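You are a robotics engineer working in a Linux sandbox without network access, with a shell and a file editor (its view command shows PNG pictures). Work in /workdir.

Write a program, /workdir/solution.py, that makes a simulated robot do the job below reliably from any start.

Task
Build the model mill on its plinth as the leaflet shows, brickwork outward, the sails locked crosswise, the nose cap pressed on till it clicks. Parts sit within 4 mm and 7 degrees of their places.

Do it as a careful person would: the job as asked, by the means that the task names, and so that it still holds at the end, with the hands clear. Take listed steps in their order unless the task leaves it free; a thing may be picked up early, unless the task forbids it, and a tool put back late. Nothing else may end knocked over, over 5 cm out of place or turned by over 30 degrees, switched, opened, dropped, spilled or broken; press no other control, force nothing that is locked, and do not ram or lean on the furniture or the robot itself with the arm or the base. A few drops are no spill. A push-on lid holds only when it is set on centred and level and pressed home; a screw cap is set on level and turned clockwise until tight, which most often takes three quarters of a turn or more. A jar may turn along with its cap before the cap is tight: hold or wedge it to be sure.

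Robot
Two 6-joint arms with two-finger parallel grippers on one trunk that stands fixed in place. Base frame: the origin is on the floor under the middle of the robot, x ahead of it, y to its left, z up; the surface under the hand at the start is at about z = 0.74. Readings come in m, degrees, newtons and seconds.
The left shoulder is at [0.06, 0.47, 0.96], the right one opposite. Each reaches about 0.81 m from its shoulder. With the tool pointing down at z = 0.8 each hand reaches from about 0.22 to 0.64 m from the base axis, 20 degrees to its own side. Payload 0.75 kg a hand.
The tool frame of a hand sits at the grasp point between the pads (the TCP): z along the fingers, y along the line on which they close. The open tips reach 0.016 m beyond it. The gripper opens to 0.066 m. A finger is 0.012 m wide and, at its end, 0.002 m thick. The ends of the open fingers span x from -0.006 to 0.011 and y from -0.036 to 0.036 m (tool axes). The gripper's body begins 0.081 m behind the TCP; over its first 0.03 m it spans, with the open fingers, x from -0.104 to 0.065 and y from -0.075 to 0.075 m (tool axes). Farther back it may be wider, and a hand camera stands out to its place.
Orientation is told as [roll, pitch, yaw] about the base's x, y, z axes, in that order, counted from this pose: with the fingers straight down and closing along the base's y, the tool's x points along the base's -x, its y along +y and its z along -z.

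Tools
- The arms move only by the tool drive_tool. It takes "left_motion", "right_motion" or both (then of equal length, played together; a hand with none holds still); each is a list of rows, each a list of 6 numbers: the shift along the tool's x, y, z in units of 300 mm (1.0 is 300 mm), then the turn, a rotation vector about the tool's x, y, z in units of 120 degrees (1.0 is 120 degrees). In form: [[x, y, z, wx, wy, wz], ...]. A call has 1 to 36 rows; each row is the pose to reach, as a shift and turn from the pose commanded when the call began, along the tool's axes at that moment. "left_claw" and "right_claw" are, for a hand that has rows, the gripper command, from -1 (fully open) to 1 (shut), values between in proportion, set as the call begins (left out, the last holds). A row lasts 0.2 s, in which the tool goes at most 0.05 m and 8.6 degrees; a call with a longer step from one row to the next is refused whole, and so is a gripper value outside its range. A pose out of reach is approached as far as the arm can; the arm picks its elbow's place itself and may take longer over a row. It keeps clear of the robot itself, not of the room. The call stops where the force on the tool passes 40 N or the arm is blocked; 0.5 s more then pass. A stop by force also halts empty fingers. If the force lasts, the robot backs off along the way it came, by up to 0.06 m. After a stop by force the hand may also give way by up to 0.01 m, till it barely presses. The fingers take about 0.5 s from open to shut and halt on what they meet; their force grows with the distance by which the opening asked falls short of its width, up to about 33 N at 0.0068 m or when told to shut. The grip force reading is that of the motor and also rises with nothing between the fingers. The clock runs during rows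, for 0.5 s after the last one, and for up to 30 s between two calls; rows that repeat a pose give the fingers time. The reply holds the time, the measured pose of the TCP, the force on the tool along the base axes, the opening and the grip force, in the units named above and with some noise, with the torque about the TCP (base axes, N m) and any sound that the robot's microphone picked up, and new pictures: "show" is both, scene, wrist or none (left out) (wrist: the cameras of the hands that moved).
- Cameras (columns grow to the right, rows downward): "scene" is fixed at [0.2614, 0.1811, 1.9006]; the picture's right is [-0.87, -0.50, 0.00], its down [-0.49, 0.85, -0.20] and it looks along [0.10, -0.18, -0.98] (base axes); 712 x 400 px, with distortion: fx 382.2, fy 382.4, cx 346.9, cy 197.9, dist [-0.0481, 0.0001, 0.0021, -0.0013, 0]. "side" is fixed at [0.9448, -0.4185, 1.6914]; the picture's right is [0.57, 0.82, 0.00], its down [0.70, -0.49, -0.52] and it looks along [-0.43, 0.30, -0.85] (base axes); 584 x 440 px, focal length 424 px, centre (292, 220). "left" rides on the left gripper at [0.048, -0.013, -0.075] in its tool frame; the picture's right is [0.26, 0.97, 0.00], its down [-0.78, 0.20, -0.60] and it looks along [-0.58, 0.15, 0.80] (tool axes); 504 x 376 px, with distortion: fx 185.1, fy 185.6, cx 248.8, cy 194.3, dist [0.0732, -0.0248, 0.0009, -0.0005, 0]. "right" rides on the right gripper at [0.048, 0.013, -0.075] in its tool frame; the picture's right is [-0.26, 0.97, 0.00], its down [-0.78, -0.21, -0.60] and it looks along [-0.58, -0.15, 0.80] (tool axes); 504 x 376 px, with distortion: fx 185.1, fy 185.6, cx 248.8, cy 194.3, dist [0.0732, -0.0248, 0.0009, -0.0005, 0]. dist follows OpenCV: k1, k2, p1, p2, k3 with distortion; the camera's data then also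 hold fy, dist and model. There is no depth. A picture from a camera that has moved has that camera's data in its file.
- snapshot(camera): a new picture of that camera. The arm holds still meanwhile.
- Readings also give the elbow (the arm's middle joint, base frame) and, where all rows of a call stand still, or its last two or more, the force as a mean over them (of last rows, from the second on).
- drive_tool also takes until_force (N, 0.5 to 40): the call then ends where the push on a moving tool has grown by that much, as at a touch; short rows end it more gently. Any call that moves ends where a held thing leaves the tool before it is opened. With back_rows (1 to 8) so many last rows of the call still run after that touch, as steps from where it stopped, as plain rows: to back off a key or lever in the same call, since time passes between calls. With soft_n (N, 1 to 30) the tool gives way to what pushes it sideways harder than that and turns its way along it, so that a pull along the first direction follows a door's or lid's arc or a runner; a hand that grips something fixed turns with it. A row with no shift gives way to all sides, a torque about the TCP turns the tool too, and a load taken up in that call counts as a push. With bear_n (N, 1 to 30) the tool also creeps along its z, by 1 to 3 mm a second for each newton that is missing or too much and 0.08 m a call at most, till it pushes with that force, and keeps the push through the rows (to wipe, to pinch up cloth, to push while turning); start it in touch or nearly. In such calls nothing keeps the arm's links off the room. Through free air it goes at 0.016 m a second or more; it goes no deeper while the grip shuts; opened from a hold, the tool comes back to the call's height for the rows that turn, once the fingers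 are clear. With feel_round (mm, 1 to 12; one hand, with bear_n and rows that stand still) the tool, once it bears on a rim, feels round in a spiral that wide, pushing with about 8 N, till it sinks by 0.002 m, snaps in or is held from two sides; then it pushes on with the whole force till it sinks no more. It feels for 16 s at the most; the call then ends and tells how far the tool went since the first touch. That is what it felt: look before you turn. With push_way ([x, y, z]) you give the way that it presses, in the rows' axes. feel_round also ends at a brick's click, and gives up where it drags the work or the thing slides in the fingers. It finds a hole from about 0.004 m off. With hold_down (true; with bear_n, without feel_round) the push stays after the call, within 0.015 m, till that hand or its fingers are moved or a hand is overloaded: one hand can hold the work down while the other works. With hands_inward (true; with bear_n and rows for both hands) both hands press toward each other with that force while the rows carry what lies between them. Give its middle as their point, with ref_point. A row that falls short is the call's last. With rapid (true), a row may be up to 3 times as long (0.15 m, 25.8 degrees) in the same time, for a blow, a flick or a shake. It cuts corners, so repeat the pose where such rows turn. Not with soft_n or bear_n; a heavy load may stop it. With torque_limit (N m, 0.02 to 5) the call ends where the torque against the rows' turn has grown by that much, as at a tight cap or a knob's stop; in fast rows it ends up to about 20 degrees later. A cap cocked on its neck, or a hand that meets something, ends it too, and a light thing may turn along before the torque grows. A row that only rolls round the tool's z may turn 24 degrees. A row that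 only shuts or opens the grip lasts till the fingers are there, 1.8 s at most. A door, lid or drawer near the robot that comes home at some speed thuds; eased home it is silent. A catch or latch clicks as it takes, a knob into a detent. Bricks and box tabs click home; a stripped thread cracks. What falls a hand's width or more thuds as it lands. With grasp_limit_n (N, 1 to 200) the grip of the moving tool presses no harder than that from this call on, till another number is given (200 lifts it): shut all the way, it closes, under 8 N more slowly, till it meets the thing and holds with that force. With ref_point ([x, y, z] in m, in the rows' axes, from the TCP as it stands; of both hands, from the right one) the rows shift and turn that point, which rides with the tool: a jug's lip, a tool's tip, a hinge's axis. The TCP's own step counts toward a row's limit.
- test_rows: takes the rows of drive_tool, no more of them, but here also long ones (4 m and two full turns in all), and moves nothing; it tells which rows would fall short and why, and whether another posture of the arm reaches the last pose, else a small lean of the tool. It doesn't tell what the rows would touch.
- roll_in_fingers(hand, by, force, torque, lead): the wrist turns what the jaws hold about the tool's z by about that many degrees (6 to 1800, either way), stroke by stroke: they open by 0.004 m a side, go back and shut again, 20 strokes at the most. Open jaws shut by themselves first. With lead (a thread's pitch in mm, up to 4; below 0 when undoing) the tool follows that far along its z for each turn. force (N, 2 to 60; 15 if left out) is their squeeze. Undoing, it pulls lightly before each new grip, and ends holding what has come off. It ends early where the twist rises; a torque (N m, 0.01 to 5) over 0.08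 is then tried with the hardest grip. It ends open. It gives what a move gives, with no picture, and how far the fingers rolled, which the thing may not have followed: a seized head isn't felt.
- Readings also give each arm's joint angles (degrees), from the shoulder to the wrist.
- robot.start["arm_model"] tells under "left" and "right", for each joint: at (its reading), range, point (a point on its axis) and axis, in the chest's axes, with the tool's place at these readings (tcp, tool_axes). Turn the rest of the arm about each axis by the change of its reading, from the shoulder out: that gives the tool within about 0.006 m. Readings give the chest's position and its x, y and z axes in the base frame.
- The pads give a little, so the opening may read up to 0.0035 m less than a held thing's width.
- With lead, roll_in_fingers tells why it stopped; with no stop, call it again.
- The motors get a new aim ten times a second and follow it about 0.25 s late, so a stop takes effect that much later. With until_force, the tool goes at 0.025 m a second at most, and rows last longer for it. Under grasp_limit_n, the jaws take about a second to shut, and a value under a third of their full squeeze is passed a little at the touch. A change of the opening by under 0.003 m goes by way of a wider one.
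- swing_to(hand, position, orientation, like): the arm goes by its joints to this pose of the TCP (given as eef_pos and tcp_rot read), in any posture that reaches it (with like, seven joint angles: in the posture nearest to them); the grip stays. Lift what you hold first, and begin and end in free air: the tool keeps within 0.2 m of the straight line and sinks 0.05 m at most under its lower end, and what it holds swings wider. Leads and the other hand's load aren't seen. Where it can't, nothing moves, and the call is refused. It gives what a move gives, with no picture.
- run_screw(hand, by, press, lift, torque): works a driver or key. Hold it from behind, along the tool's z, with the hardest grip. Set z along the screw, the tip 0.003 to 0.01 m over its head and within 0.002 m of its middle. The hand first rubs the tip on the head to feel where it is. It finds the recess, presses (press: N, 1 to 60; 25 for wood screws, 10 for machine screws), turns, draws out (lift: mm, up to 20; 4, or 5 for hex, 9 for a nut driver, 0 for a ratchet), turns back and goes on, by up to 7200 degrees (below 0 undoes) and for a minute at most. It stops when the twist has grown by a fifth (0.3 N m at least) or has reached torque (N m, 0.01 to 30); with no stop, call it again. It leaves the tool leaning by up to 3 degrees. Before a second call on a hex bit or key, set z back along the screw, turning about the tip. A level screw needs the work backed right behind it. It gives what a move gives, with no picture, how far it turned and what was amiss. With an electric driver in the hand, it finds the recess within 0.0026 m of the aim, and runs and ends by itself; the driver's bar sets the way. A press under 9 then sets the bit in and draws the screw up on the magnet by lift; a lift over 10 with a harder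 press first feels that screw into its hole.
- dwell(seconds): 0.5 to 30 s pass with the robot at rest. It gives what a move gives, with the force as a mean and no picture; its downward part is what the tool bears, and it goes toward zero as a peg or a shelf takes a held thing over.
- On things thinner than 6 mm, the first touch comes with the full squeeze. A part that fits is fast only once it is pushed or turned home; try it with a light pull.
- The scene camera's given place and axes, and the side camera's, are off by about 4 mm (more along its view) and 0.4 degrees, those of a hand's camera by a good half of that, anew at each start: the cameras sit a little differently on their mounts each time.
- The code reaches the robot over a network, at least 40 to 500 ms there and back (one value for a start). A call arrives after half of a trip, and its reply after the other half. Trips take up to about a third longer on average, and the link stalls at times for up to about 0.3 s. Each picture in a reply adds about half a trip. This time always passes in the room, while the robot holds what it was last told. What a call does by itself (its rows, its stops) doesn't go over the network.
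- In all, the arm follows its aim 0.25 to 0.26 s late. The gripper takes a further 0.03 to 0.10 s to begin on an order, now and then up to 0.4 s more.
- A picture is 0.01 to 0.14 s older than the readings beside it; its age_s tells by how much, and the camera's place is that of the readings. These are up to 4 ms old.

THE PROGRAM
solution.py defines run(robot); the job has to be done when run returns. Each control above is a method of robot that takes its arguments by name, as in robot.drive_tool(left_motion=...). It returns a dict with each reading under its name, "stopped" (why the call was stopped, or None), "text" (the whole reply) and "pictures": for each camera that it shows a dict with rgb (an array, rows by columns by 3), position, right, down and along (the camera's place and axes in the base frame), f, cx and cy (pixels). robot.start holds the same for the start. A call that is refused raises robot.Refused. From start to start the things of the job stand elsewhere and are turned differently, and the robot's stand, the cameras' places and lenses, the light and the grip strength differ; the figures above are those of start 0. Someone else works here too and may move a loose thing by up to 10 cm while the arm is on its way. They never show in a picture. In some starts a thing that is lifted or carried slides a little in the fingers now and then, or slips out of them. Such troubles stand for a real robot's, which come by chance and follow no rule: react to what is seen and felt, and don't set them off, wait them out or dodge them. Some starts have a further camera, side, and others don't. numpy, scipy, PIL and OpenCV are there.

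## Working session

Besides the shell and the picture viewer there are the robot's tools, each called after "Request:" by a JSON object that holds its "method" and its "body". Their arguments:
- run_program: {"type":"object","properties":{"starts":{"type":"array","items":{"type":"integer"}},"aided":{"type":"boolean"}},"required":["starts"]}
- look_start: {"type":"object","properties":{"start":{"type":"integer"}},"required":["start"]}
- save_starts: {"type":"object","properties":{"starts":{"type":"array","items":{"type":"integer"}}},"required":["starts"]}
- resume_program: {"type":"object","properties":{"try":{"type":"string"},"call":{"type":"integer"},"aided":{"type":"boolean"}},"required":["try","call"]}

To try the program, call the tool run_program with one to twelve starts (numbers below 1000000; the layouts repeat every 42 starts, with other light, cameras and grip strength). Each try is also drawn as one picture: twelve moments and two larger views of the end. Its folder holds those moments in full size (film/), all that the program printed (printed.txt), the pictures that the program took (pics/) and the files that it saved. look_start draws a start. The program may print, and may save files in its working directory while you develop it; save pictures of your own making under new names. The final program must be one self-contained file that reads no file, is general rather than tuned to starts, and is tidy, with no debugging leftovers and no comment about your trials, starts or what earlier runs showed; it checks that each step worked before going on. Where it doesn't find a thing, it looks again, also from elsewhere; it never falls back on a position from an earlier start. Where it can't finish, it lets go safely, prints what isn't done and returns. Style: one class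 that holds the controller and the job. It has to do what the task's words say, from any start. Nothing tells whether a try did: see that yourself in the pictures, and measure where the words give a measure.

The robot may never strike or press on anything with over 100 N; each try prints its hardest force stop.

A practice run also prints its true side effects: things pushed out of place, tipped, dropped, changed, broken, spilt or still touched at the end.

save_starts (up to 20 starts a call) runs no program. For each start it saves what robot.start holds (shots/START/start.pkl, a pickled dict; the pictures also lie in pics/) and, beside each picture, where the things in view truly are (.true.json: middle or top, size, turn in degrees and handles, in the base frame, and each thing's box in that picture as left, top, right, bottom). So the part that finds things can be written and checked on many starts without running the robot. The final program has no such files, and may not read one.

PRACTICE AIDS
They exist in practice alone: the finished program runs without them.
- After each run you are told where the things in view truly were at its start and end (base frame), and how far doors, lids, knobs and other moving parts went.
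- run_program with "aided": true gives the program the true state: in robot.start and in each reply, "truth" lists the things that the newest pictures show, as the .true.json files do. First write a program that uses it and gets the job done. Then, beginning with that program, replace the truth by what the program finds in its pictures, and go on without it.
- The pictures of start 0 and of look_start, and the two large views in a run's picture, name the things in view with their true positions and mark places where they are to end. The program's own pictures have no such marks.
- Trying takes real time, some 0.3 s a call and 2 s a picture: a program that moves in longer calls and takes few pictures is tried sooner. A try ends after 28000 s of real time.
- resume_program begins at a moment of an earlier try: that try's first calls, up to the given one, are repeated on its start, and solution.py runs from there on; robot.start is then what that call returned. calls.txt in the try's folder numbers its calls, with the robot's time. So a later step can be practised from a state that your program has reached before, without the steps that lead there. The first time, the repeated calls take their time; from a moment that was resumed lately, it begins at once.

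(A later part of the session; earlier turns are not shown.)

```bash
cd /workdir; cat src/c_pictures.py src/d_arm.py
```

```text
# ---------------------------------------------------------------- pictures

DIRECTIONS = 8
CONTRAST = np.array([[0.33, 0.34, 0.33], [0.8, -0.8, 0], [0.4, 0.4, -0.8]], np.float32)
TONES = np.array([[1 / 3, 1 / 3, 1 / 3], [1, -1, 0], [0.5, 0.5, -1]], np.float32)
SOFTNESS = np.array([0.2, 0.07, 0.07], np.float32)


def camera_pose(picture):
    return frames_of(np.array(picture["position"], float), np.array(picture["down"]), np.array(picture["along"], float))


def view_of(picture, mat_colour):
    """A picture with its lens, and room for what is worked out from it."""
    rgb = np.asarray(picture["rgb"], np.uint8)
    return Record(rgb=rgb, size=np.array(rgb.shape[1::-1]), distances=None, tints={},
                  mat_colour=mat_colour, focal=(picture["f"], picture.get("fy", picture["f"])),
                  centre=(picture["cx"], picture["cy"]), distortion=picture.get("dist", [0] * 5))


def project(view, points):
    """Pixels of points given in the camera's axes; those out of sight land far outside."""
    x, y = points[..., 0], points[..., 1]
    depth = np.maximum(points[..., 2], 0.2 * np.sqrt(x * x + y * y) + 1e-9)
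    x, y = x / depth, y / depth
    k1, k2, p1, p2, _ = view.distortion
    square = np.minimum(x * x + y * y, 3.2)
    gain = 1 + square * (k1 + k2 * square) + 2 * (p1 * y + p2 * x)
    pixels = np.empty(points.shape[:-1] + (2,), points.dtype)
    pixels[..., 0] = (x * gain + p2 * square) * view.focal[0] + view.centre[0]
    pixels[..., 1] = (y * gain + p1 * square) * view.focal[1] + view.centre[1]
    return pixels


def in_picture(view, pixels, border=3):
    return ((pixels > border) & (pixels < view.size - 1 - border)).all(-1)


def sample(image, pixels, method=cv2.INTER_LINEAR):
    grid = pixels.reshape(len(pixels), -1, 2).astype(np.float32)
    values = cv2.remap(image, grid, None, method, borderMode=cv2.BORDER_REPLICATE)
    return values.reshape(pixels.shape[:-1] + image.shape[2:])


def tint_of(view, colours):
    """How well (0 to 1) each pixel matches one of the named colours."""
    for name in set(colours) - set(view.tints):
        logs = np.log((np.arange(256)[:, None] + 8) / (view.mat_colour + 8)).astype(np.float32)
        tones = cv2.transform(cv2.LUT(view.rgb, logs[None]), TONES / SOFTNESS[:, None])
        low, high = np.array(COLOURS[name], np.float32).T / SOFTNESS
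        view.tints[name] = np.uint8(255 * np.exp(np.square(tones - np.clip(tones, low, high)) @ np.full(3, -0.5, np.float32)))
    return np.maximum.reduce([view.tints[name] for name in colours]) if colours else None


def in_sight(view, points, blockers):
    """Which points, in the camera's axes, are in the picture and behind neither a thing nor an arm."""
    seen = in_picture(view, project(view, points)) & (points[:, 2] > 0.01)
    blockers = [*view.fingers, *blockers]
    balls = np.array([*((*carry(at, other.centre), other.radius) for other, at in blockers), *view.arms])
    along = unit(points) @ balls[:, :3].T
    nearest = np.clip(along, 0, np.linalg.norm(points, axis=1, keepdims=True))
    crossed = np.sum(balls[:, :3] ** 2, 1) + nearest * (nearest - 2 * along) < balls[:, 3] ** 2
    seen &= ~crossed[:, len(blockers):].any(1)
    for (other, at), near in zip(blockers, crossed.T):
        doubt = seen & near
        if doubt.any():
            seen[doubt] = ~hides(other, at, np.zeros(3), points[doubt])
    return seen


def visible_edges(view, model, frame, blockers=(), most=200):
    """Points on the model's edges that the camera sees; poses are in the camera's axes."""
    sight = unit(inverse(frame)[:3, 3] - model.points)
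    first, second = np.sum(model.first * sight, 1), np.sum(model.second * sight, 1)
    outline = (first > 0) != (second > 0)
    facing = np.minimum(first, second)
    chosen = np.nonzero(outline | (model.kind == SHARP) & (facing > 0.1) | (model.kind == DRAWN) & (facing > 0.25))[0]
    points = carry(frame, model.points[chosen])
    pixels = project(view, points)
    stride = project(view, points + model.along[chosen] @ frame[:3, :3].T * model.step[chosen, None]) - pixels
    lengths = np.linalg.norm(stride, axis=1) * in_picture(view, pixels)
    gap = max(2.0, lengths.sum() / most)
    few = np.nonzero(np.diff(np.floor(np.r_[0, np.cumsum(lengths)] / gap)))[0]
    few = few[in_sight(view, points[few], [(model, frame), *blockers])]
    chosen, points, pixels = chosen[few], points[few], pixels[few]
    normals = unit(stride[few])[:, ::-1] * [1, -1]
    outward = (model.first[chosen] + model.second[chosen]) @ frame[:3, :3].T
    normals[np.sum((project(view, points + outward * 1e-4) - pixels) * normals, 1) < 0] *= -1
    crease = ~outline[chosen] & (model.kind[chosen] == SHARP)
    return Record(points=model.points[chosen], pixels=pixels, normals=normals, outline=outline[chosen], crease=crease,
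                  weight=np.where(crease, 0.4, 1), length=np.maximum(lengths[few], gap).sum())


def edge_rates(view, edges, frame):
    """Pixels by which each edge point moves along its normal for a twist of the model."""
    points = carry(frame, edges.points)
    pixels = project(view, points)
    slope = np.stack([np.sum((project(view, points + axis * 1e-6) - pixels) * edges.normals, 1) * 1e6
                      for axis in frame[:3, :3].T], 1)
    return np.c_[slope, np.cross(edges.points, slope)]


def find_edges(view, edges, reach, tint=None):
    """The three best steps in colour along each edge point's normal: offsets (pixels) and qualities."""
    offsets = np.arange(-2 * reach - 3, 2 * reach + 4) / 2
    across = edges.pixels[:, None] + offsets[:, None] * edges.normals[:, None]
    along = edges.normals[:, None, ::-1] * [1, -1]
    profile = np.mean([sample(view.rgb, across + along * side, cv2.INTER_CUBIC) for side in (-1, 0, 1)], 0) @ CONTRAST.T
    steps = np.linalg.norm(profile[:, 3:] + profile[:, 2:-1] - profile[:, 1:-2] - profile[:, :-3], axis=2) / 2
    before, here, after = steps[:, :-2], steps[:, 1:-1], steps[:, 2:]
    peak = (here > before) & (here >= after) & (here > 1.6)
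    where = offsets[2:-3] + 0.25 + 0.25 * (before - after) / np.minimum(before - 2 * here + after, -1e-6) * peak
    strength = here / (profile[:, 2:-3, 0] + 25)
    quality = peak * strength ** 2 / (strength ** 2 + np.where(edges.crease, 0.035, 0.06)[:, None] ** 2)
    if tint is not None:
        inside = sample(tint, edges.pixels[:, None] + (where[..., None] - 1.6) * edges.normals[:, None])
        quality = quality * np.where((edges.outline | edges.crease)[:, None], 0.12 + 0.88 * inside / 255, 1)
    best = np.argsort(-quality * np.exp(-0.5 * (where / reach) ** 2), axis=1)[:, :3]
    return np.take_along_axis(where, best, 1), np.take_along_axis(quality, best, 1)


def edge_distances(view):
    """For each direction and pixel, the distance in quarter pixels to the nearest edge that faces that way."""
    if view.distances is None:
        smooth = cv2.GaussianBlur(view.rgb @ CONTRAST.T, (0, 0), 0.6)
        dx, dy = (cv2.Scharr(smooth, -1, *order, scale=1 / 32) for order in ((1, 0), (0, 1)))
        xx, yy, xy = (dx * dx).sum(2), (dy * dy).sum(2), (dx * dy).sum(2)
        angle = 0.5 * np.arctan2(2 * xy, xx - yy)
        size = np.sqrt(xx + yy)
        thin = cv2.Canny(*[(20 * size * part(angle)).astype(np.int16) for part in (np.cos, np.sin)], 25, 40, L2gradient=True)
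        edge = (thin > 0) & (size > 0.024 * (smooth[..., 0] + 25))
        turns = angle * DIRECTIONS / np.pi
        facing = [np.abs((turns - k + DIRECTIONS / 2) % DIRECTIONS - DIRECTIONS / 2) < 0.95 for k in range(DIRECTIONS)]
        distances = [cv2.distanceTransform(np.uint8(~(edge & way)), cv2.DIST_L2, 3) for way in facing]
        view.distances = np.uint8(np.minimum(distances, 60) * 4)
    return view.distances


def look_up(view, maps, pixels, *layer):
    column, row = (np.minimum(np.maximum(pixels[..., k] + 0.5, 0), view.rgb.shape[1 - k] - 1).astype(np.int32) for k in (0, 1))
    return maps[(*layer, row, column)]


def edge_support(view, edges, pixels, tolerance, tint=None):
    """How well (0 to 1) the picture bears out each edge point if it lay at the given pixels."""
    direction = np.rint(np.arctan2(edges.normals[:, 1], edges.normals[:, 0]) * DIRECTIONS / np.pi).astype(int) % DIRECTIONS
    support = np.maximum(1 - look_up(view, edge_distances(view), pixels, direction) / (4.0 * tolerance), 0)
    if tint is not None:
        inside = look_up(view, tint, pixels - edges.normals * (1 + 0.25 * tolerance))
        support = support * np.where(edges.outline | edges.crease, 0.15 + 0.85 * inside / 255, 1)
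    return support


def rough_move(model, sights, edges, covariance, blur, random):
    """Samples moves of the model, ever closer to those that the pictures bear out."""
    best = np.zeros(6)
    for count, tolerance in zip((500, 200, 150, 150, 150), np.geomspace(np.clip(blur, 3, 9), 2.5, 5)):
        twists = random.multivariate_normal(best, covariance, count, check_valid="ignore")
        twists[0] = best
        moves = np.concatenate([rotation(twists[:, 3:]), twists[:, :3, None]], 2)
        scores = 0
        for (view, frame, _), seen in zip(sights, edges):
            pixels = project(view, carry(frame, carry_each(moves, seen.points)).astype(np.float32))
            scores = scores + edge_support(view, seen, pixels, tolerance, tint_of(view, model.colours)) @ seen.weight
        leaders = twists[np.argsort(-scores)[:20]]
        best, covariance = leaders[0], np.cov(leaders.T)
    return nudged(np.eye(4), best)


def align(model, sights, covariance, random):
    """Lays a model on its pictures. A sight is (view, the pose expected in the camera's axes, what may hide it).
    Gives the model's move, what the pictures tell about it, and the share of its edges that they bear out."""
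    def edges_after(move, most):
        return [visible_edges(view, model, frame @ move, blockers, most) for view, frame, blockers in sights]

    fit = Record(move=np.eye(4), information=np.zeros((6, 6)), score=0.0, length=0.0)
    edges = edges_after(fit.move, 220)
    if sum(len(seen.points) for seen in edges) < 10:
        return fit
    rates = np.vstack([edge_rates(view, seen, frame) for (view, frame, _), seen in zip(sights, edges)])
    blur = np.sqrt(np.mean(np.sum(rates @ covariance * rates, 1)))
    widths = (1.6, 1.0, 0.7, 0.7)
    if blur > 1.5:
        fit.move = rough_move(model, sights, edges_after(fit.move, 130), covariance * 1.5, blur, random)
        widths = (3.0, 2.2, 2.0) + widths
    prior = np.linalg.inv(covariance)
    for width in widths:
        if blur > 1.5 and width in (3.0, 1.6):
            edges = edges_after(fit.move, 220)
        information, pull, borne, total = np.zeros((6, 6)), np.zeros(6), 0.0, 1e-9
        for (view, frame, _), seen in zip(sights, edges):
            if len(seen.points):
                seen.pixels = project(view, carry(frame @ fit.move, seen.points))
                offsets, quality = find_edges(view, seen, int(2 * width + 2), tint_of(view, model.colours))
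                shares = quality * np.exp(-0.5 * (offsets / width) ** 2)
                borne, total = borne + shares.max(1) ** 0.7 @ seen.weight, total + seen.weight.sum()
                shares *= (seen.weight * min(1, 30 / len(shares)) / (shares.sum(1) + 0.15) / 0.6 ** 2)[:, None]
                rates = edge_rates(view, seen, frame @ fit.move)
                information += rates.T * shares.sum(1) @ rates
                pull += rates.T @ np.sum(shares * offsets, 1)
        step = np.linalg.solve(prior + information, pull - prior @ twist_between(np.eye(4), fit.move))
        fit = Record(move=nudged(fit.move, step), information=information, score=borne / total,
                     length=sum(seen.length for seen in edges))
    return fit


def paint_match(model, sights):
    """How well (0 to 1) the model's painted patches show their colours."""
    matches = []
    for points, normal, colours in model.patches:
        found = []
        for view, frame, blockers in sights:
            spots = carry(frame, points * MM)
            seen = in_sight(view, spots, blockers) & (unit(spots) @ frame[:3, :3] @ normal < -0.25)
            found += list(look_up(view, tint_of(view, colours), project(view, spots[seen])) / 255)
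        matches += [min(np.mean(found) / 0.5, 1)] if len(found) > 3 else []
    return min(matches, default=1.0)
# ---------------------------------------------------------------- arms

LINKS = np.array([[0, 0, 0], [0, 0, 0], [0.05955, 0, 0.3], [0, 0, 0.3], [0, 0, 0], [0, 0, 0.1998]])
JOINT_AXES = (2, 1, 1, 2, 1, 2)
LOWEST, HIGHEST = np.array([[-150, -80, 22, -166, 17, -166], [150, 70.3, 168, 166, 120, 166]]) * DEG
FARTHEST_AIM = np.array([174, 69.8, 176, 174, 125, 174]) * DEG
PINCH = np.array([3.5, 0, 13]) * MM
POINTING_DOWN = np.diag([-1.0, 1.0, -1.0])
WIDEST, EMPTY_GAP = 66 * MM, 0.7 * MM
DROOP = np.array([0, 0.165, 0.184, 0.7, 0.35, 4]) * DEG  # for each N m of the arm's own weight
GIVE = np.array([1.0, 0.2, 0.25, 0.7, 1.0, 4]) * DEG  # for each N m of a push
PLAY = spread(0.35, 0.08)
EFFORT = np.array([0.3, 0.3, 0.2, 0.25, 0.25, 0.25])
# Balls along the arm: shares of the shoulder's, elbow's and wrist's places, and radius.
LIMBS = np.array([[0, k / 5, 1 - k / 5, 0.05] for k in (1, 2, 3, 4)] + [[0, 1, 0, 0.07], [0.3, 0.7, 0, 0.06]])


def joint_frames(shoulder, joints):
    """The frames after each joint, the last being the tool's; joints may hold many postures."""
    frame, frames = pose(shoulder), []
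    for link, axis, angle in zip(LINKS, JOINT_AXES, np.moveaxis(joints, -1, 0)):
        a, b = (axis + 1) % 3, (axis + 2) % 3
        step = np.tile(pose(link), np.shape(angle) + (1, 1))
        step[..., a, a] = step[..., b, b] = np.cos(angle)
        step[..., b, a], step[..., a, b] = np.sin(angle), -np.sin(angle)
        frame = frame @ step
        frames.append(frame)
    return frames


def joints_for(shoulder, tools):
    """Joint angles for tool poses, elbow up; not a number where they are out of reach."""
    upper, lower, bend = np.linalg.norm(LINKS[2]), LINKS[3, 2], np.arctan2(LINKS[2, 0], LINKS[2, 2])
    x, y, z = np.moveaxis(tools[..., :3, 3] - LINKS[5, 2] * tools[..., :3, 2] - shoulder, -1, 0)
    reach, slope = np.sqrt(x * x + y * y + z * z), np.arctan2(np.hypot(x, y), z)
    with np.errstate(invalid="ignore"):
        first = slope - np.arccos((upper ** 2 + reach ** 2 - lower ** 2) / (2 * upper * reach)) - bend
        second = slope + np.arccos((lower ** 2 + reach ** 2 - upper ** 2) / (2 * lower * reach))
    outward = unit(np.stack([x, y, 0 * z], -1))
    forearm = frames_of(0 * outward, np.cross(Z, outward), outward * np.sin(second)[..., None] + Z * np.cos(second)[..., None])
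    wrist = np.swapaxes(forearm[..., :3, :3], -1, -2) @ tools[..., :3, :3]
    return np.stack([np.arctan2(y, x), first, second - first, np.arctan2(wrist[..., 1, 2], wrist[..., 0, 2]),
                     np.arccos(np.clip(wrist[..., 2, 2], -1, 1)), np.arctan2(wrist[..., 2, 1], -wrist[..., 2, 0])], -1)


def posture_cost(joints):
    """Nothing for an easy posture, more toward the ends of the joints' ranges, infinite beyond them."""
    room = np.minimum(joints - LOWEST, HIGHEST - joints)
    cost = (np.maximum(1 - room / (np.array([10, 7, 20, 12, 12, 12]) * DEG), 0) ** 2).sum(-1) * 3
    return np.where((room > 0).all(-1), cost, np.inf)


def tool_rates(frames):
    """The tool's twist, in its own axes, for a turn of each joint."""
    back = inverse(frames[-1])
    return np.stack([adjoint(back @ frame)[:, 3 + axis] for frame, axis in zip(frames, JOINT_AXES)], 1)


def weight_torques(frames):
    masses = ((1, 0.79, (0.01, 0, 0.2)), (2, 0.32, (0, 0, 0.1)), (3, 0.41, (0, 0, -0.05)),
              (4, 0.12, (0, 0, 0.047)), (5, 0.6, (-0.015, 0, -0.085)))
    torques = np.zeros(6)
    for link, mass, centre in masses:
        for joint in range(link + 1):
            lever, axis = carry(frames[link], np.array(centre)) - frames[joint][:3, 3], frames[joint][:3, JOINT_AXES[joint]]
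            torques[joint] += 9.81 * mass * (lever[0] * axis[1] - lever[1] * axis[0])
    return torques


def finger_outline(side, gap=0.0):
    """Solids and marks of one finger, in the tool's axes."""
    def inner(x, z):
        return x, side * (gap / MM / 2 - 0.2 + 7.3 * (14.7 - z) / 72), z

    def slab(*corners):
        return np.array([point for x, z, thick in corners for point in (inner(x, z), (x, side * (gap / MM / 2 + thick), z))])

    blade = slab((-1.1, 15.9, 1.4), (9, 15.9, 1.4), (20.2, -41.3, 27.1), (-19.9, -54.3, 21.9), (-27.5, -58.3, 21.9), (12, -58.3, 22))
    knuckle = slab(*[(18.9 + x, z - 49.8, 25.9) for x, z, _ in circle(17.6, 0)])
    carriage = slab(*[(x, z, 32) for x in (-18.3, 19.4) for z in (-58.3, -70.3)])
    window = np.array([inner(*at) for at in ((-16.7, -55.3), (2.8, -1.8), (11, -43), (20.2, -52.9), (19.1, -55.3))])
    return [blade, knuckle, carriage], [(window, -Y * side)]


def jaws_model():
    (solids, marks), (more_solids, more_marks) = (finger_outline(side, WIDEST) for side in (1, -1))
    return fixture(solids + more_solids, marks + more_marks, pitch=0.7)


def hand_balls():
    """Balls that wrap a shut hand with some room to spare, and the way each moves as the fingers open."""
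    balls = []
    for depth, side in itertools.product((1.2, 3.8, 7, 11, 16, 22, 29, 38, 49, 62), (-1, 1)):
        radius = 0.9 + 0.16 * depth
        for x in np.linspace(radius - 1.1 - 0.34 * depth, 9 - radius + 0.26 * depth, 4 if depth < 20 else 3):
            balls.append((x, side * (0.1 * depth + radius), 16 - depth, radius + 0.8 + 0.08 * depth, side / 2 / MM))
    balls += [(0, y, -89, 33, 0) for y in (-42, -14, 14, 42)] + [(*corner, 21, 0) for corner in box(22, 124, (-97, -80))]
    balls += [(43, -10, -88, 30, 0), (43, 10, -88, 30, 0), (-90, 0, -122, 42, 0), (-55, 0, -122, 40, 0)]
    balls += [(0, 0, -125, 50, 0), (-5, 0, -165, 50, 0), (-5, 0, -200, 54, 0)]
    balls = np.array(balls) * MM
    return balls[:, :4], np.outer(balls[:, 4], [0, 1, 0, 0])


SHUT_HAND, HAND_OPENING = hand_balls()


def hand_at(tools, gap, load=np.zeros((0, 4))):
    """The balls of a hand and of what it holds, for one or many tool poses and openings."""
    balls = np.vstack([SHUT_HAND, load]) + np.multiply.outer(gap, np.vstack([HAND_OPENING, 0 * load]))
    centres = carry_each(tools, balls[..., :3])
    return np.concatenate([centres, np.broadcast_to(balls[..., 3:], centres.shape[:-1] + (1,))], -1)


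def least_gap(balls, others):
    """The least distance between each set of balls and one other set."""
    centres, points = balls[..., :3].astype(np.float32), others[:, :3].astype(np.float32)
    squares = (centres ** 2).sum(-1)[..., None] - 2 * centres @ points.T + (points ** 2).sum(-1)
    return ((np.sqrt(np.maximum(squares, 0)) - others[:, 3].astype(np.float32)).min(-1) - balls[..., 3]).min(-1)


# ---------------------------------------------------------------- grasps

STANDOFF, LIFT = 35 * MM, 30 * MM
# A part that is hard to get at is taken askew or by the very tips: the slant, and how much less deep.
MAKESHIFTS = np.array([(slant * DEG, less * MM) for slant in (0, -9, 9, -18, 18, -27, 27, -36, 36) for less in (0, 2)])
LET_FALL = 4 * MM  # a part that is laid down may be let go this far up, if the fingertips are in the way
PASSING, LAYING = 5.0, 4.0  # costs of handing a part over, and of laying it down or taking it up again


def opening(width):
    return np.minimum(width + 13 * MM, WIDEST)


def crowding(gaps, balls):
    """The cost of the gaps that a set of balls leaves to its surroundings."""
    costs = 2 * np.maximum(1 - gaps / (0.3 * balls[..., 3] + 3 * MM), 0) ** 2
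    return np.where((gaps > -0.9 * MM).all(-1), costs.max(-1) + 0.1 * costs.sum(-1), np.inf)


def makeshift(tools, widths, slant, less):
    """Grasps with the line of closing slanted, and so much deeper that both fingers still reach."""
    tools = tools @ pose(PINCH, X * slant) @ pose(-PINCH - Z * less)
    return shifted(tools, tools[..., :3, 2] * np.expand_dims(widths, -1) * abs(np.sin(slant)) / 2)


def straddles(model, tools, widths):
    balls = np.hstack([hand_at(tools @ place(z=-back), widths) for back in (-1, 15)])
    return gaps_to(model, np.eye(4), balls.reshape(-1, 4), 5 * MM).reshape(len(tools), -1).min(1)


def grasps_of(model):
    """The ways to hold a part: the tool's poses in the part's axes, with their widths and costs."""
    if model.grasps is None:
        found = []
        for (point, line, width, cost), side in itertools.product(model.grips, (1, -1)):
            ways = rotation(np.outer(np.arange(0, 360, 15) * DEG, line)) @ (X if line[2] else Z)
            found += [(tool @ pose(-PINCH), width * MM, cost) for tool in frames_of(np.array(point) * MM, line * side, ways)]
        tools, widths, costs = map(np.array, zip(*found))
        fine = np.minimum(straddles(model, tools, widths), straddles(model, tools, opening(widths))) > -1.3 * MM
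        tools, widths, costs = tools[fine], widths[fine], costs[fine]
        rooms = np.array([straddles(model, makeshift(tools, widths, *how), opening(widths)) for how in MAKESHIFTS])
        extras = np.sum((MAKESHIFTS / (12 * DEG, 1.2 * MM)) ** 2, 1, keepdims=True)
        extras = np.where(rooms > np.minimum(rooms[0] - 0.3 * MM, MM), extras, np.inf)
        model.grasps = Record(tools=tools, widths=widths, costs=costs, extras=extras, passing=None)
    return model.grasps


def passing_costs(model, tool, width):
    """The cost of handing a part, held so, to each grasp of the other hand, for each likeness."""
    grasps = grasps_of(model)
    takers = inverse(tool) @ model.likenesses[:, None] @ grasps.tools
    spacing = np.linalg.norm(carry_each(takers, PINCH[None])[..., 0, :] - PINCH, axis=-1) + np.abs(grasps.widths - width) / 2
    worth = (takers[..., 2, 2] < 0.4) & (spacing > 14 * MM)
    costs = np.full(worth.shape, np.inf)
    widths = np.broadcast_to(grasps.widths, worth.shape)[worth]
    gaps = least_gap(hand_at(takers[worth], widths + 6 * MM), hand_at(np.eye(4), width + 6 * MM))
    costs[worth] = np.where(gaps > 4 * MM, PASSING + 5 * np.maximum(1 - gaps / (20 * MM), 0) ** 2, np.inf)
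    return costs + grasps.costs


def laying_costs(model, tools, widths, fall=0.0):
    """The cost of laying a part down, or taking it up, for each way it can rest, each likeness and each grasp."""
    ups = np.array(model.rests)[:, 2]
    floors = (ups @ model.corners.T).min(1)
    heights = ups @ model.balance - floors
    tools = model.likenesses[:, None] @ tools
    balls = hand_at(tools, opening(widths))
    gaps = [balls @ np.r_[up, -1] - floor + 2 * MM + fall for up, floor in zip(ups, floors)]
    return np.array([LAYING + height / heights.min() + tools[..., :3, 2] @ up + crowding(gap, balls)
                     for up, gap, height in zip(ups, gaps, heights)])
```

```bash
cd /workdir; cat src/e_estimate.py src/f_motion.py
```

```text
# ---------------------------------------------------------------- the controller and the job

SURE, DOUBTFUL = 0.5, 0.3  # shares of a thing's edges that a picture has to bear out
HOVER = 15 * MM  # how far before its first gate a part is brought


class Trouble(Exception):
    """A step did not work."""


class MillBuilder:
    """Keeps one joint estimate of the arms, cameras and parts, and builds the mill step by step."""

    def __init__(self, robot):
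        self.robot = robot
        self.random = np.random.default_rng(0)
        self.unknowns, self.covariance = [], np.zeros((0, 0))
        self.fingers = [fixture(*finger_outline(side)) for side in (1, -1)]
        self.cameras = [self.new_camera(name, camera_pose(picture), spread(8, 0.5))
                        for name, picture in robot.start["pictures"].items() if name not in ("left", "right")]
        self.arms = [self.new_arm("left", 1), self.new_arm("right", -1)]
        self.steps = [Record(name=name, model=model, base=base, seat=seat, holders=holders)
                      for name, model, base, seat, holders in kit()]
        self.mat, self.plinth = self.new_thing("mat", mat_model()), self.new_thing("plinth", plinth_model())
        self.leaflet, self.jaws = self.new_thing("leaflet", leaflet_model()), self.new_thing("jaws", jaws_model())
        self.parts = [self.new_thing(step.name, step.model, step.holders) for step in self.steps]
        self.built = {"plinth": self.plinth}
        self.room = []
        self.note(robot.start)

    # ------------------------------------------------------------ the estimate

    def unknown(self, value, deviations, **more):
        """Adds six numbers to the estimate: a vector, or the twist of a pose."""
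        count = len(self.covariance)
        self.covariance = np.pad(self.covariance, (0, 6))
        self.covariance[count:, count:] = np.diag(np.square(deviations))
        self.unknowns.append(Record(value=value, rows=slice(count, count + 6), **more))
        return self.unknowns[-1]

    def new_camera(self, name, frame, deviations, holder=None):
        return self.unknown(frame, deviations, name=name, holder=holder, mat_colour=np.array([84.0, 90.0, 92.0]))

    def new_thing(self, name, model, holders=()):
        return self.unknown(np.eye(4), spread(0, 0), name=name, model=model, holders=holders, holder=None,
                            known=False, doubts=0, false_spots=[])

    def new_arm(self, name, side):
        shoulder = np.array([0.06, 0.47 * side, 0.96])
        arm = Record(name=name, side=side, shoulder=shoulder, joints=np.zeros(6), bias=np.zeros(6), load=None, width=0.0, lost_aim=True,
                   commanded=self.read_pose(name, self.robot.start), home=np.array([-25 * side, -35, 130, 0, 75, 0]) * DEG,
                   base=self.unknown(pose(shoulder), spread(np.array([10, 10, 6]), 0.6)),
                   offsets=self.unknown(np.zeros(6), np.array([0.7, 0.6, 0.8, 2, 1.5, 3.5]) * DEG),
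                   flex=self.unknown(np.zeros(6), np.array([0, 0.1, 0.15, 0.5, 0.5, 0]) * DEG),
                   play=self.unknown(np.zeros(6), PLAY))
        arm.lens = inverse(arm.commanded) @ camera_pose(self.robot.start["pictures"][name])
        arm.camera = self.new_camera(name, arm.lens, spread(np.array([1.4, 1.4, 2.8]), 0.3), arm)
        return arm

    @staticmethod
    def read_pose(name, reply):
        turn = Rotation.from_euler("xyz", reply[f"{name}_tcp_rot"], degrees=True).as_matrix()
        return pose(reply[f"{name}_eef_pos"], turn @ POINTING_DOWN)

    def note(self, reply):
        for arm in self.arms:
            arm.gap = reply[f"{arm.name}_finger_gap"]
            self.note_pose(arm, self.read_pose(arm.name, reply))

    def note_pose(self, arm, reading):
        """Takes a new reading; the play in the joints changes the more, the farther they have turned."""
        joints = joints_for(arm.shoulder, reading)
        keep = 0.98 * np.exp(-np.abs(joints - arm.joints).max() / (10 * DEG))
        arm.reading, arm.joints, arm.torques = reading, joints, weight_torques(joint_frames(arm.shoulder, joints))
        arm.play.value = arm.play.value * keep
        self.covariance[arm.play.rows] *= keep
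        self.covariance[:, arm.play.rows] *= keep
        self.loosen(arm.play, PLAY * np.sqrt(1 - keep ** 2))
        self.loosen(arm.offsets, np.array([0.02, 0.02, 0.03, 0.06, 0.06, 0.08]) * DEG * (1 - keep))
        self.loosen(arm.base, spread(0.2, 0.01) * (1 - keep))
        self.update_tool(arm)

    def update_tool(self, arm):
        arm.error = arm.offsets.value + arm.flex.value * arm.torques
        frames = joint_frames(0, arm.joints + arm.error)
        arm.tool = nudged(arm.base.value @ frames[-1], arm.play.value)
        arm.rates = np.zeros((6, len(self.covariance)))
        arm.rates[:, arm.offsets.rows] = tool_rates(frames)
        arm.rates[:, arm.flex.rows] = tool_rates(frames) * arm.torques
        arm.rates[:, arm.base.rows] = adjoint(inverse(frames[-1]))
        arm.rates[:, arm.play.rows] = np.eye(6)

    @staticmethod
    def where(item):
        return item.holder.tool @ item.value if item.holder else item.value

    def middle(self, thing):
        return carry(self.where(thing), thing.model.centre)

    def rates(self, item):
        """The item's twist in the room for a change of each estimated number."""
        rates = adjoint(inverse(item.value)) @ item.holder.rates if item.holder else np.zeros((6, len(self.covariance)))
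        rates[:, item.rows] += np.eye(6)
        return rates

    def loosen(self, item, deviations, about=np.eye(4)):
        """Admits that the item may have shifted along, and turned about, the axes of a frame given in its own."""
        factor = adjoint(about) * deviations
        self.covariance[item.rows, item.rows] += factor @ factor.T

    def redefine(self, thing, value, rates):
        thing.value = value
        self.covariance[thing.rows] = rates @ self.covariance
        self.covariance[:, thing.rows] = self.covariance @ rates.T

    def put(self, thing, frame, deviations):
        """Starts the estimate of a thing afresh."""
        thing.holder, thing.known, thing.doubts = None, True, 0
        self.redefine(thing, frame, 0 * self.rates(thing))
        self.loosen(thing, deviations, pose(thing.model.centre))

    def hand_to(self, thing, arm):
        """From now on the thing goes with that hand, or with none."""
        frame, rates = self.where(thing), self.rates(thing)
        if arm:
            frame = inverse(arm.tool) @ frame
            rates -= adjoint(inverse(frame)) @ arm.rates
            arm.load = thing
        if thing.holder:
            thing.holder.load = None
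        thing.holder = arm
        self.redefine(thing, frame, rates)

    def things(self):
        return [thing for thing in (self.plinth, self.mat, self.leaflet, *self.parts) if thing.known]

    def other(self, arm):
        return self.arms[arm is self.arms[0]]

    # ------------------------------------------------------------ looking

    def snapshot(self, camera):
        picture = self.robot.snapshot(camera=camera.name)["pictures"][camera.name]
        if camera.holder:
            self.note_pose(camera.holder, camera_pose(picture) @ inverse(camera.holder.lens))
        view = view_of(picture, camera.mat_colour)
        view.camera, view.pose, view.scores = camera, self.where(camera), {}
        view.reading = camera.holder and camera.holder.reading
        back = inverse(view.pose)
        view.fingers = [(finger, back @ arm.tool @ pose(Y * side * arm.gap / 2))
                        for arm in self.arms for finger, side in zip(self.fingers, (1, -1))]
        balls = np.vstack([self.arm_balls(arm, arm.joints, arm.gap) for arm in self.arms if arm is not camera.holder])
        view.arms = np.c_[carry(back, balls[:, :3]), balls[:, 3] - 4 * MM][balls[:, 3] > 30 * MM]
        if self.mat.known:
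            spots = carry(back @ self.mat.value, np.c_[self.random.uniform(-MAT_HALF, MAT_HALF, (300, 2)), np.zeros(300)])
            spots = spots[in_sight(view, spots, self.blockers(view, self.mat))]
            if len(spots) > 40:
                view.mat_colour = camera.mat_colour = np.median(look_up(view, view.rgb, project(view, spots)), 0)
        return view

    def blockers(self, view, but):
        back = inverse(view.pose)
        return [(thing.model, back @ self.where(thing)) for thing in self.things() if thing is not but]

    def sight(self, view, frame, thing):
        """The view, the pose in its camera's axes, and the things that may stand in the way."""
        frame, blockers = inverse(view.pose) @ frame, self.blockers(view, thing)
        centre = carry(frame, thing.model.centre)
        others = np.array([carry(at, other.centre) for other, at in blockers]).reshape(-1, 3)
        aside = np.linalg.norm(others - np.outer(np.clip(others @ centre / (centre @ centre), 0, 1), centre), axis=1)
        return view, frame, [pair for pair, gap in zip(blockers, aside) if gap < pair[0].radius + 1.3 * thing.model.radius]

    def track(self, view, thing, slack=None, needed=SURE):
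        """Corrects the estimate by what the picture shows of one thing, if it bears the thing out."""
        sight = self.sight(view, self.where(thing), thing)
        rates = self.rates(thing) - adjoint(inverse(sight[1])) @ self.rates(view.camera)
        extra = adjoint(pose(thing.model.centre)) * (spread(0.05, 0.05) if slack is None else slack)
        expected = rates @ self.covariance @ rates.T + extra @ extra.T
        fit = align(thing.model, [sight], expected, self.random)
        if fit.score > needed:
            if thing is not self.mat:
                self.covariance[thing.rows, thing.rows] += extra @ extra.T
            gain = self.covariance @ rates.T @ np.linalg.inv(expected)
            change = gain @ twist_between(np.eye(4), fit.move)
            self.covariance -= gain @ (expected - np.linalg.inv(np.linalg.inv(expected) + fit.information)) @ gain.T
            self.covariance = (self.covariance + self.covariance.T) / 2
            for item in self.unknowns:
                item.value = nudged(item.value, change[item.rows]) if item.value.ndim == 2 else item.value + change[item.rows]
            for arm in self.arms:
                self.update_tool(arm)
            view.pose = self.where(view.camera)
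        return fit

    def look(self, camera, *focus):
        return self.study(self.snapshot(camera), *focus)

    def study(self, view, *focus, most=6):
        """Tracks the things in focus, and the largest of the others."""
        def prominence(thing):
            corners = carry(inverse(view.pose) @ self.where(thing), thing.model.skin)
            return thing.model.radius * view.focal[0] * np.mean(in_picture(view, project(view, corners)) / np.linalg.norm(corners, axis=1))

        sizes = {thing: prominence(thing) for thing in self.things() if thing not in (self.leaflet, *focus) and not thing.holder}
        others = sorted((thing for thing in sizes if sizes[thing] > 3), key=lambda thing: -sizes[thing] * (1 + 9 * (thing is self.plinth)))[:most]
        for thing in others + list(focus):
            fit = self.track(view, thing)
            for slack in (spread(2, 5), spread(6, 15)) if thing in focus else ():
                if fit.score < SURE + 0.08 and fit.length > 50:
                    fit = max(fit, self.track(view, thing, slack, max(SURE, fit.score + 0.1)), key=lambda fit: fit.score)
            if fit.score > SURE:
                thing.doubts = 0
            elif fit.score < DOUBTFUL and fit.length > 50:
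                thing.doubts += 1
            if fit.length > 30:
                view.scores[thing] = fit.score
        return view

    def study_again(self, views, *focus):
        """Goes over earlier pictures with what has become known since."""
        for view in views:
            arm = view.camera.holder
            if arm:
                reading = arm.reading
                self.note_pose(arm, view.reading)
            view.pose = self.where(view.camera)
            self.study(view, *focus, most=0 if focus else 9)
            if arm:
                self.note_pose(arm, reading)

    def calibrate_camera(self, arm):
        """Finds how the camera sits on the hand from the open fingers in its picture."""
        view = self.snapshot(arm.camera)
        view.fingers = []
        self.put(self.jaws, np.eye(4), spread(0, 0))
        self.loosen(self.jaws, spread(0.15, 0.5), pose(PINCH))
        self.jaws.holder = arm
        return self.track(view, self.jaws, needed=DOUBTFUL).score > DOUBTFUL
    # ------------------------------------------------------------ moving

    @staticmethod
    def postures(arm, tools):
        """The joint readings at which the tool truly has these poses."""
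        return joints_for(0, inverse(arm.base.value) @ tools @ nudged(np.eye(4), -arm.play.value)) - arm.error

    @staticmethod
    def arm_balls(arm, joints, gap, load=np.zeros((0, 4))):
        frames = [arm.base.value @ frame for frame in joint_frames(0, joints + arm.error)]
        joined = np.stack([frames[k][..., :3, 3] for k in (0, 2, 3)], -2)
        centres = LIMBS[:, :3] @ joined
        limbs = np.concatenate([centres, np.broadcast_to(LIMBS[:, 3:], centres.shape[:-1] + (1,))], -1)
        return np.concatenate([hand_at(frames[-1], gap, load), limbs], -2)

    @staticmethod
    def load_balls(arm):
        skin = carry(arm.load.value, arm.load.model.skin) if arm.load else np.zeros((0, 3))
        return np.c_[skin, np.full(len(skin), 2 * MM)]

    def clearance(self, balls, ignoring=(), enough=15 * MM, furniture=True):
        """For each set of balls, the room left to the things and the furniture."""
        flat = balls.reshape(-1, 4)
        gaps = np.full(len(flat), enough)
        low, high = (flat[:, :3] - flat[:, 3:]).min(0), (flat[:, :3] + flat[:, 3:]).max(0)
        for model, frame in self.room * furniture + [(thing.model, self.where(thing)) for thing in self.things() if thing not in ignoring]:
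            centre = carry(frame, model.centre)
            if np.linalg.norm(centre - np.clip(centre, low, high)) < model.radius + enough:
                gaps = np.minimum(gaps, gaps_to(model, frame, flat, enough))
        return gaps.reshape(balls.shape[:-1]).min(-1)

    def arm_clearance(self, arm, postures, enough=15 * MM):
        """The room that the arm has in these postures, with what it holds and with the other arm where it is."""
        other = self.other(arm)
        balls = self.arm_balls(arm, postures, arm.gap, self.load_balls(arm))
        return np.minimum(self.clearance(balls, [arm.load], enough), least_gap(balls, self.arm_balls(other, other.joints, other.gap)))

    def send(self, arm, aims, **options):
        """Plays commanded poses as rows; gives the last reply."""
        poses = [arm.commanded]
        for aim in aims:
            start, (distance, angle) = poses[-1], apart(poses[-1], aim)
            count = int(max(distance / 0.048, angle / (8.3 * DEG))) + 1
            poses += [nudged(start, twist_between(start, aim) * (k + 1) / count) for k in range(count)]
        poses = poses[1:]
        while poses:
            rows = [twist_between(arm.commanded, aim) / spread(300, 120) for aim in poses[:36]]
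            rows = list(itertools.takewhile(lambda row: np.abs(row).max() < 1, rows))
            reply = self.robot.drive_tool(**{f"{arm.name}_motion": np.array(rows).tolist()}, **options)
            arm.commanded, poses = poses[len(rows) - 1], poses[len(rows):]
            self.note(reply)
            if reply["stopped"]:
                arm.commanded, arm.lost_aim = arm.reading, True
            self.check_hold(arm)
            if reply["stopped"]:
                raise Trouble(f"the {arm.name} arm was stopped: {reply['stopped']}")
        return reply

    def check_hold(self, arm):
        thing = arm.load
        if thing and arm.gap < EMPTY_GAP:
            self.hand_to(thing, None)
            thing.known = False
            raise Trouble(f"the {thing.name} left the {arm.name} hand")

    @staticmethod
    def aim_for(arm, posture, way=0, force=np.zeros(3)):
        """The pose to command for a posture: it makes up for the droop, leads each joint by its friction
        the way it is to turn, and adds what presses the tool with the given force."""
        frames = joint_frames(arm.shoulder, posture)
        torques = weight_torques(frames)
        friction = np.array([0.25, 0.22 + 0.077 * abs(torques[1]), 0.48, 0.15, 0.15, 0.3]) * DEG
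        pressing = GIVE * (force @ frames[-1][:3, :3] @ tool_rates(frames)[:3])
        aim = posture - DROOP * torques + friction * way + pressing + arm.bias
        return joint_frames(arm.shoulder, np.minimum(aim, FARTHEST_AIM))[-1]

    def follow(self, arm, postures, **options):
        """Goes through the postures and comes to rest in the last."""
        if not np.isfinite(postures).all():
            raise Trouble(f"the {arm.name} arm does not reach that far")
        ways = np.clip(np.diff(postures, axis=0, prepend=[arm.joints]) / (0.04 * DEG), -1, 1)
        aims = [self.aim_for(arm, posture, way) for posture, way in zip(postures, ways)]
        return self.send(arm, aims + [aims[-1], self.aim_for(arm, postures[-1])], **options)

    def glide(self, arm, goal, step=15 * MM, **options):
        """Moves the tool in a straight line."""
        (distance, angle), twist = apart(arm.tool, goal), twist_between(arm.tool, goal)
        count = int(max(distance / step, angle / (5 * DEG))) + 1
        return self.follow(arm, self.postures(arm, np.array([nudged(arm.tool, twist * (k + 1) / count) for k in range(count)])), **options)

    def settle(self, arm, goal, within=0.8 * MM, tries=4):
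        """Brings the tool to a pose through free air, learning by how much each joint misses its aim."""
        for _ in range(tries):
            distance, angle = apart(arm.tool @ pose(PINCH), goal @ pose(PINCH))
            if distance < within and angle < within / 0.06:
                break
            self.glide(arm, goal)
            arm.bias = np.clip(arm.bias + 0.3 * (self.postures(arm, goal) - arm.joints), -1.5 * DEG, 1.5 * DEG)

    def regain_aim(self, arm):
        """Rows count from the commanded pose, which a stop leaves unsure; a swing to the spot sets it anew."""
        aim = self.aim_for(arm, arm.joints)
        turn = Rotation.from_matrix(aim[:3, :3] @ POINTING_DOWN).as_euler("xyz", degrees=True)
        try:
            self.note(self.robot.swing_to(hand=arm.name, position=aim[:3, 3].tolist(), orientation=turn.tolist()))
            arm.commanded, arm.lost_aim = aim, False
        except self.robot.Refused:
            arm.lost_aim = True

    def set_gap(self, arm, gap):
        self.send(arm, [arm.commanded], **{f"{arm.name}_claw": float(np.clip(1 - 2 * gap / WIDEST, -1, 1))})

    @staticmethod
    def path_through(corners, step, turn):
        """Postures along straight lines between postures, so close that the tool shifts and turns by no more than given."""
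        path = []
        for start, end in zip(corners, corners[1:]):
            tools = joint_frames(0, np.linspace(start, end, 5))[-1]
            count = int(4 * np.max([np.divide(apart(a, b), (step, turn)) for a, b in zip(tools, tools[1:])])) + 1
            path += list(np.linspace(start, end, max(count, int(np.abs(end - start).max() / (2 * turn)) + 1) + 1)[1:])

    def is_free(self, arm, corners):
        """Whether a path keeps clear of everything; near its ends it may be as close as the ends are."""
        path = np.vstack([corners[0], self.path_through(corners, 8 * MM, 4 * DEG)])
        gaps = self.arm_clearance(arm, path)
        places = joint_frames(0, path)[-1][:, :3, 3]
        ramps = [gaps[end] + 0.15 * np.linalg.norm(places - places[end], axis=1) for end in (0, -1)]
        return (gaps > np.minimum(np.minimum(*ramps), 14 * MM) - 2 * MM).all()

    def route(self, arm, goal):
        """Corners of a free path to a posture, or None."""
        start, raised = arm.joints, -np.eye(6)[1] * DEG
        ways = [[]] + [[start + raised * a, goal + raised * b] for a, b in ((4, 4), (12, 4), (4, 12), (12, 12), (25, 8), (8, 25), (25, 25))]
        ways += [[start + raised * a, np.r_[arm.home[:3], (start + goal)[3:] / 2], goal + raised * a] for a in (0, 8, 20)]
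        for scale in np.linspace(4, 30, 60) * DEG:
            ways.append([end + self.random.normal(0, scale, 6) * [0.5, 0.5, 1, 0.5, 1, 0.5] + raised / DEG * scale for end in (start, goal)])
        for way in ways:
            corners = [start, *(np.clip(via, LOWEST, HIGHEST) for via in way), goal]
            if self.is_free(arm, corners):
                return corners
        return None

    def travel(self, arm, goal, may_ask=True):
        """Goes to a posture on a free path; the other arm may be asked to make way."""
        other = self.other(arm)
        crowded = least_gap(self.arm_balls(arm, goal, arm.gap), self.arm_balls(other, other.joints, other.gap)) < 0
        corners = None if crowded else self.route(arm, goal)
        if corners is None and may_ask and not other.load:
            self.go_home(other)
            corners = self.route(arm, goal)
        if corners is None:
            raise Trouble(f"the {arm.name} arm has no free way")
        path = np.vstack([arm.joints, self.path_through(corners, 28 * MM if arm.load else 38 * MM, 7 * DEG)])
        self.follow(arm, np.vstack([path[:2].mean(0), path[1:-1], 0.3 * path[-2] + 0.7 * goal, goal]))
        arm.bias = arm.bias * 0.6
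        if arm.load:
            self.loosen(arm.load, spread(np.array([0.6, 0.1, 0.6]), np.array([0.4, 1.5, 0.4])), inverse(arm.load.value) @ pose(PINCH))
        if arm.lost_aim and self.arm_clearance(arm, arm.joints) > 10 * MM:
            self.regain_aim(arm)

    def go_home(self, arm):
        if np.abs(arm.joints - arm.home)[:3].max() > 5 * DEG:
            self.travel(arm, np.r_[arm.home[:5], np.clip(arm.joints[5], -1.5, 1.5)], may_ask=False)

    def face(self, arm, point, distances, dislike, clear_of=None):
        """Points the hand's camera at a point; `dislike` prices the directions from there to the camera."""
        slopes, bearings, rolls, distances = (grid.ravel()[:, None] for grid in np.meshgrid(
            np.arange(5, 90, 16) * DEG, np.arange(0, 360, 20) * DEG, np.arange(0, 360, 45) * DEG, distances))
        level = np.cos(bearings) * X + np.sin(bearings) * Y
        back, across = np.cos(slopes) * level + np.sin(slopes) * Z, np.cross(Z, level)
        tools = frames_of(point + back * distances, across * np.cos(rolls) + np.cross(back, across) * np.sin(rolls), -back)
        tools = shifted(tools, tools[:, :3, 0] * (0.25 * distances - 25 * MM))
        postures, eyes = self.postures(arm, tools), (tools @ arm.camera.value)[:, :3, 3]
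        costs = posture_cost(postures) + np.abs(postures - arm.joints) @ EFFORT + dislike(unit(eyes - point)) + 15 * distances[:, 0]
        order = np.argsort(costs)[:np.isfinite(costs).sum()]
        for batch in np.array_split(order, len(order) // 60 + 1)[:12] if len(order) else ():
            fine = self.arm_clearance(arm, postures[batch]) > 12 * MM
            if clear_of is not None:
                fine &= least_gap(self.arm_balls(arm, postures[batch], arm.gap), clear_of) > 20 * MM
            for k in batch[fine][:8]:
                near = [point + unit(eyes[k] - point) * 25 * MM]
                hidden = any(hides(thing.model, thing.value, eyes[k], np.array(near))[0] for thing in self.things() if not thing.holder)
                if not hidden and self.route(arm, postures[k]):
                    self.travel(arm, postures[k])
                    return True
        return False
```

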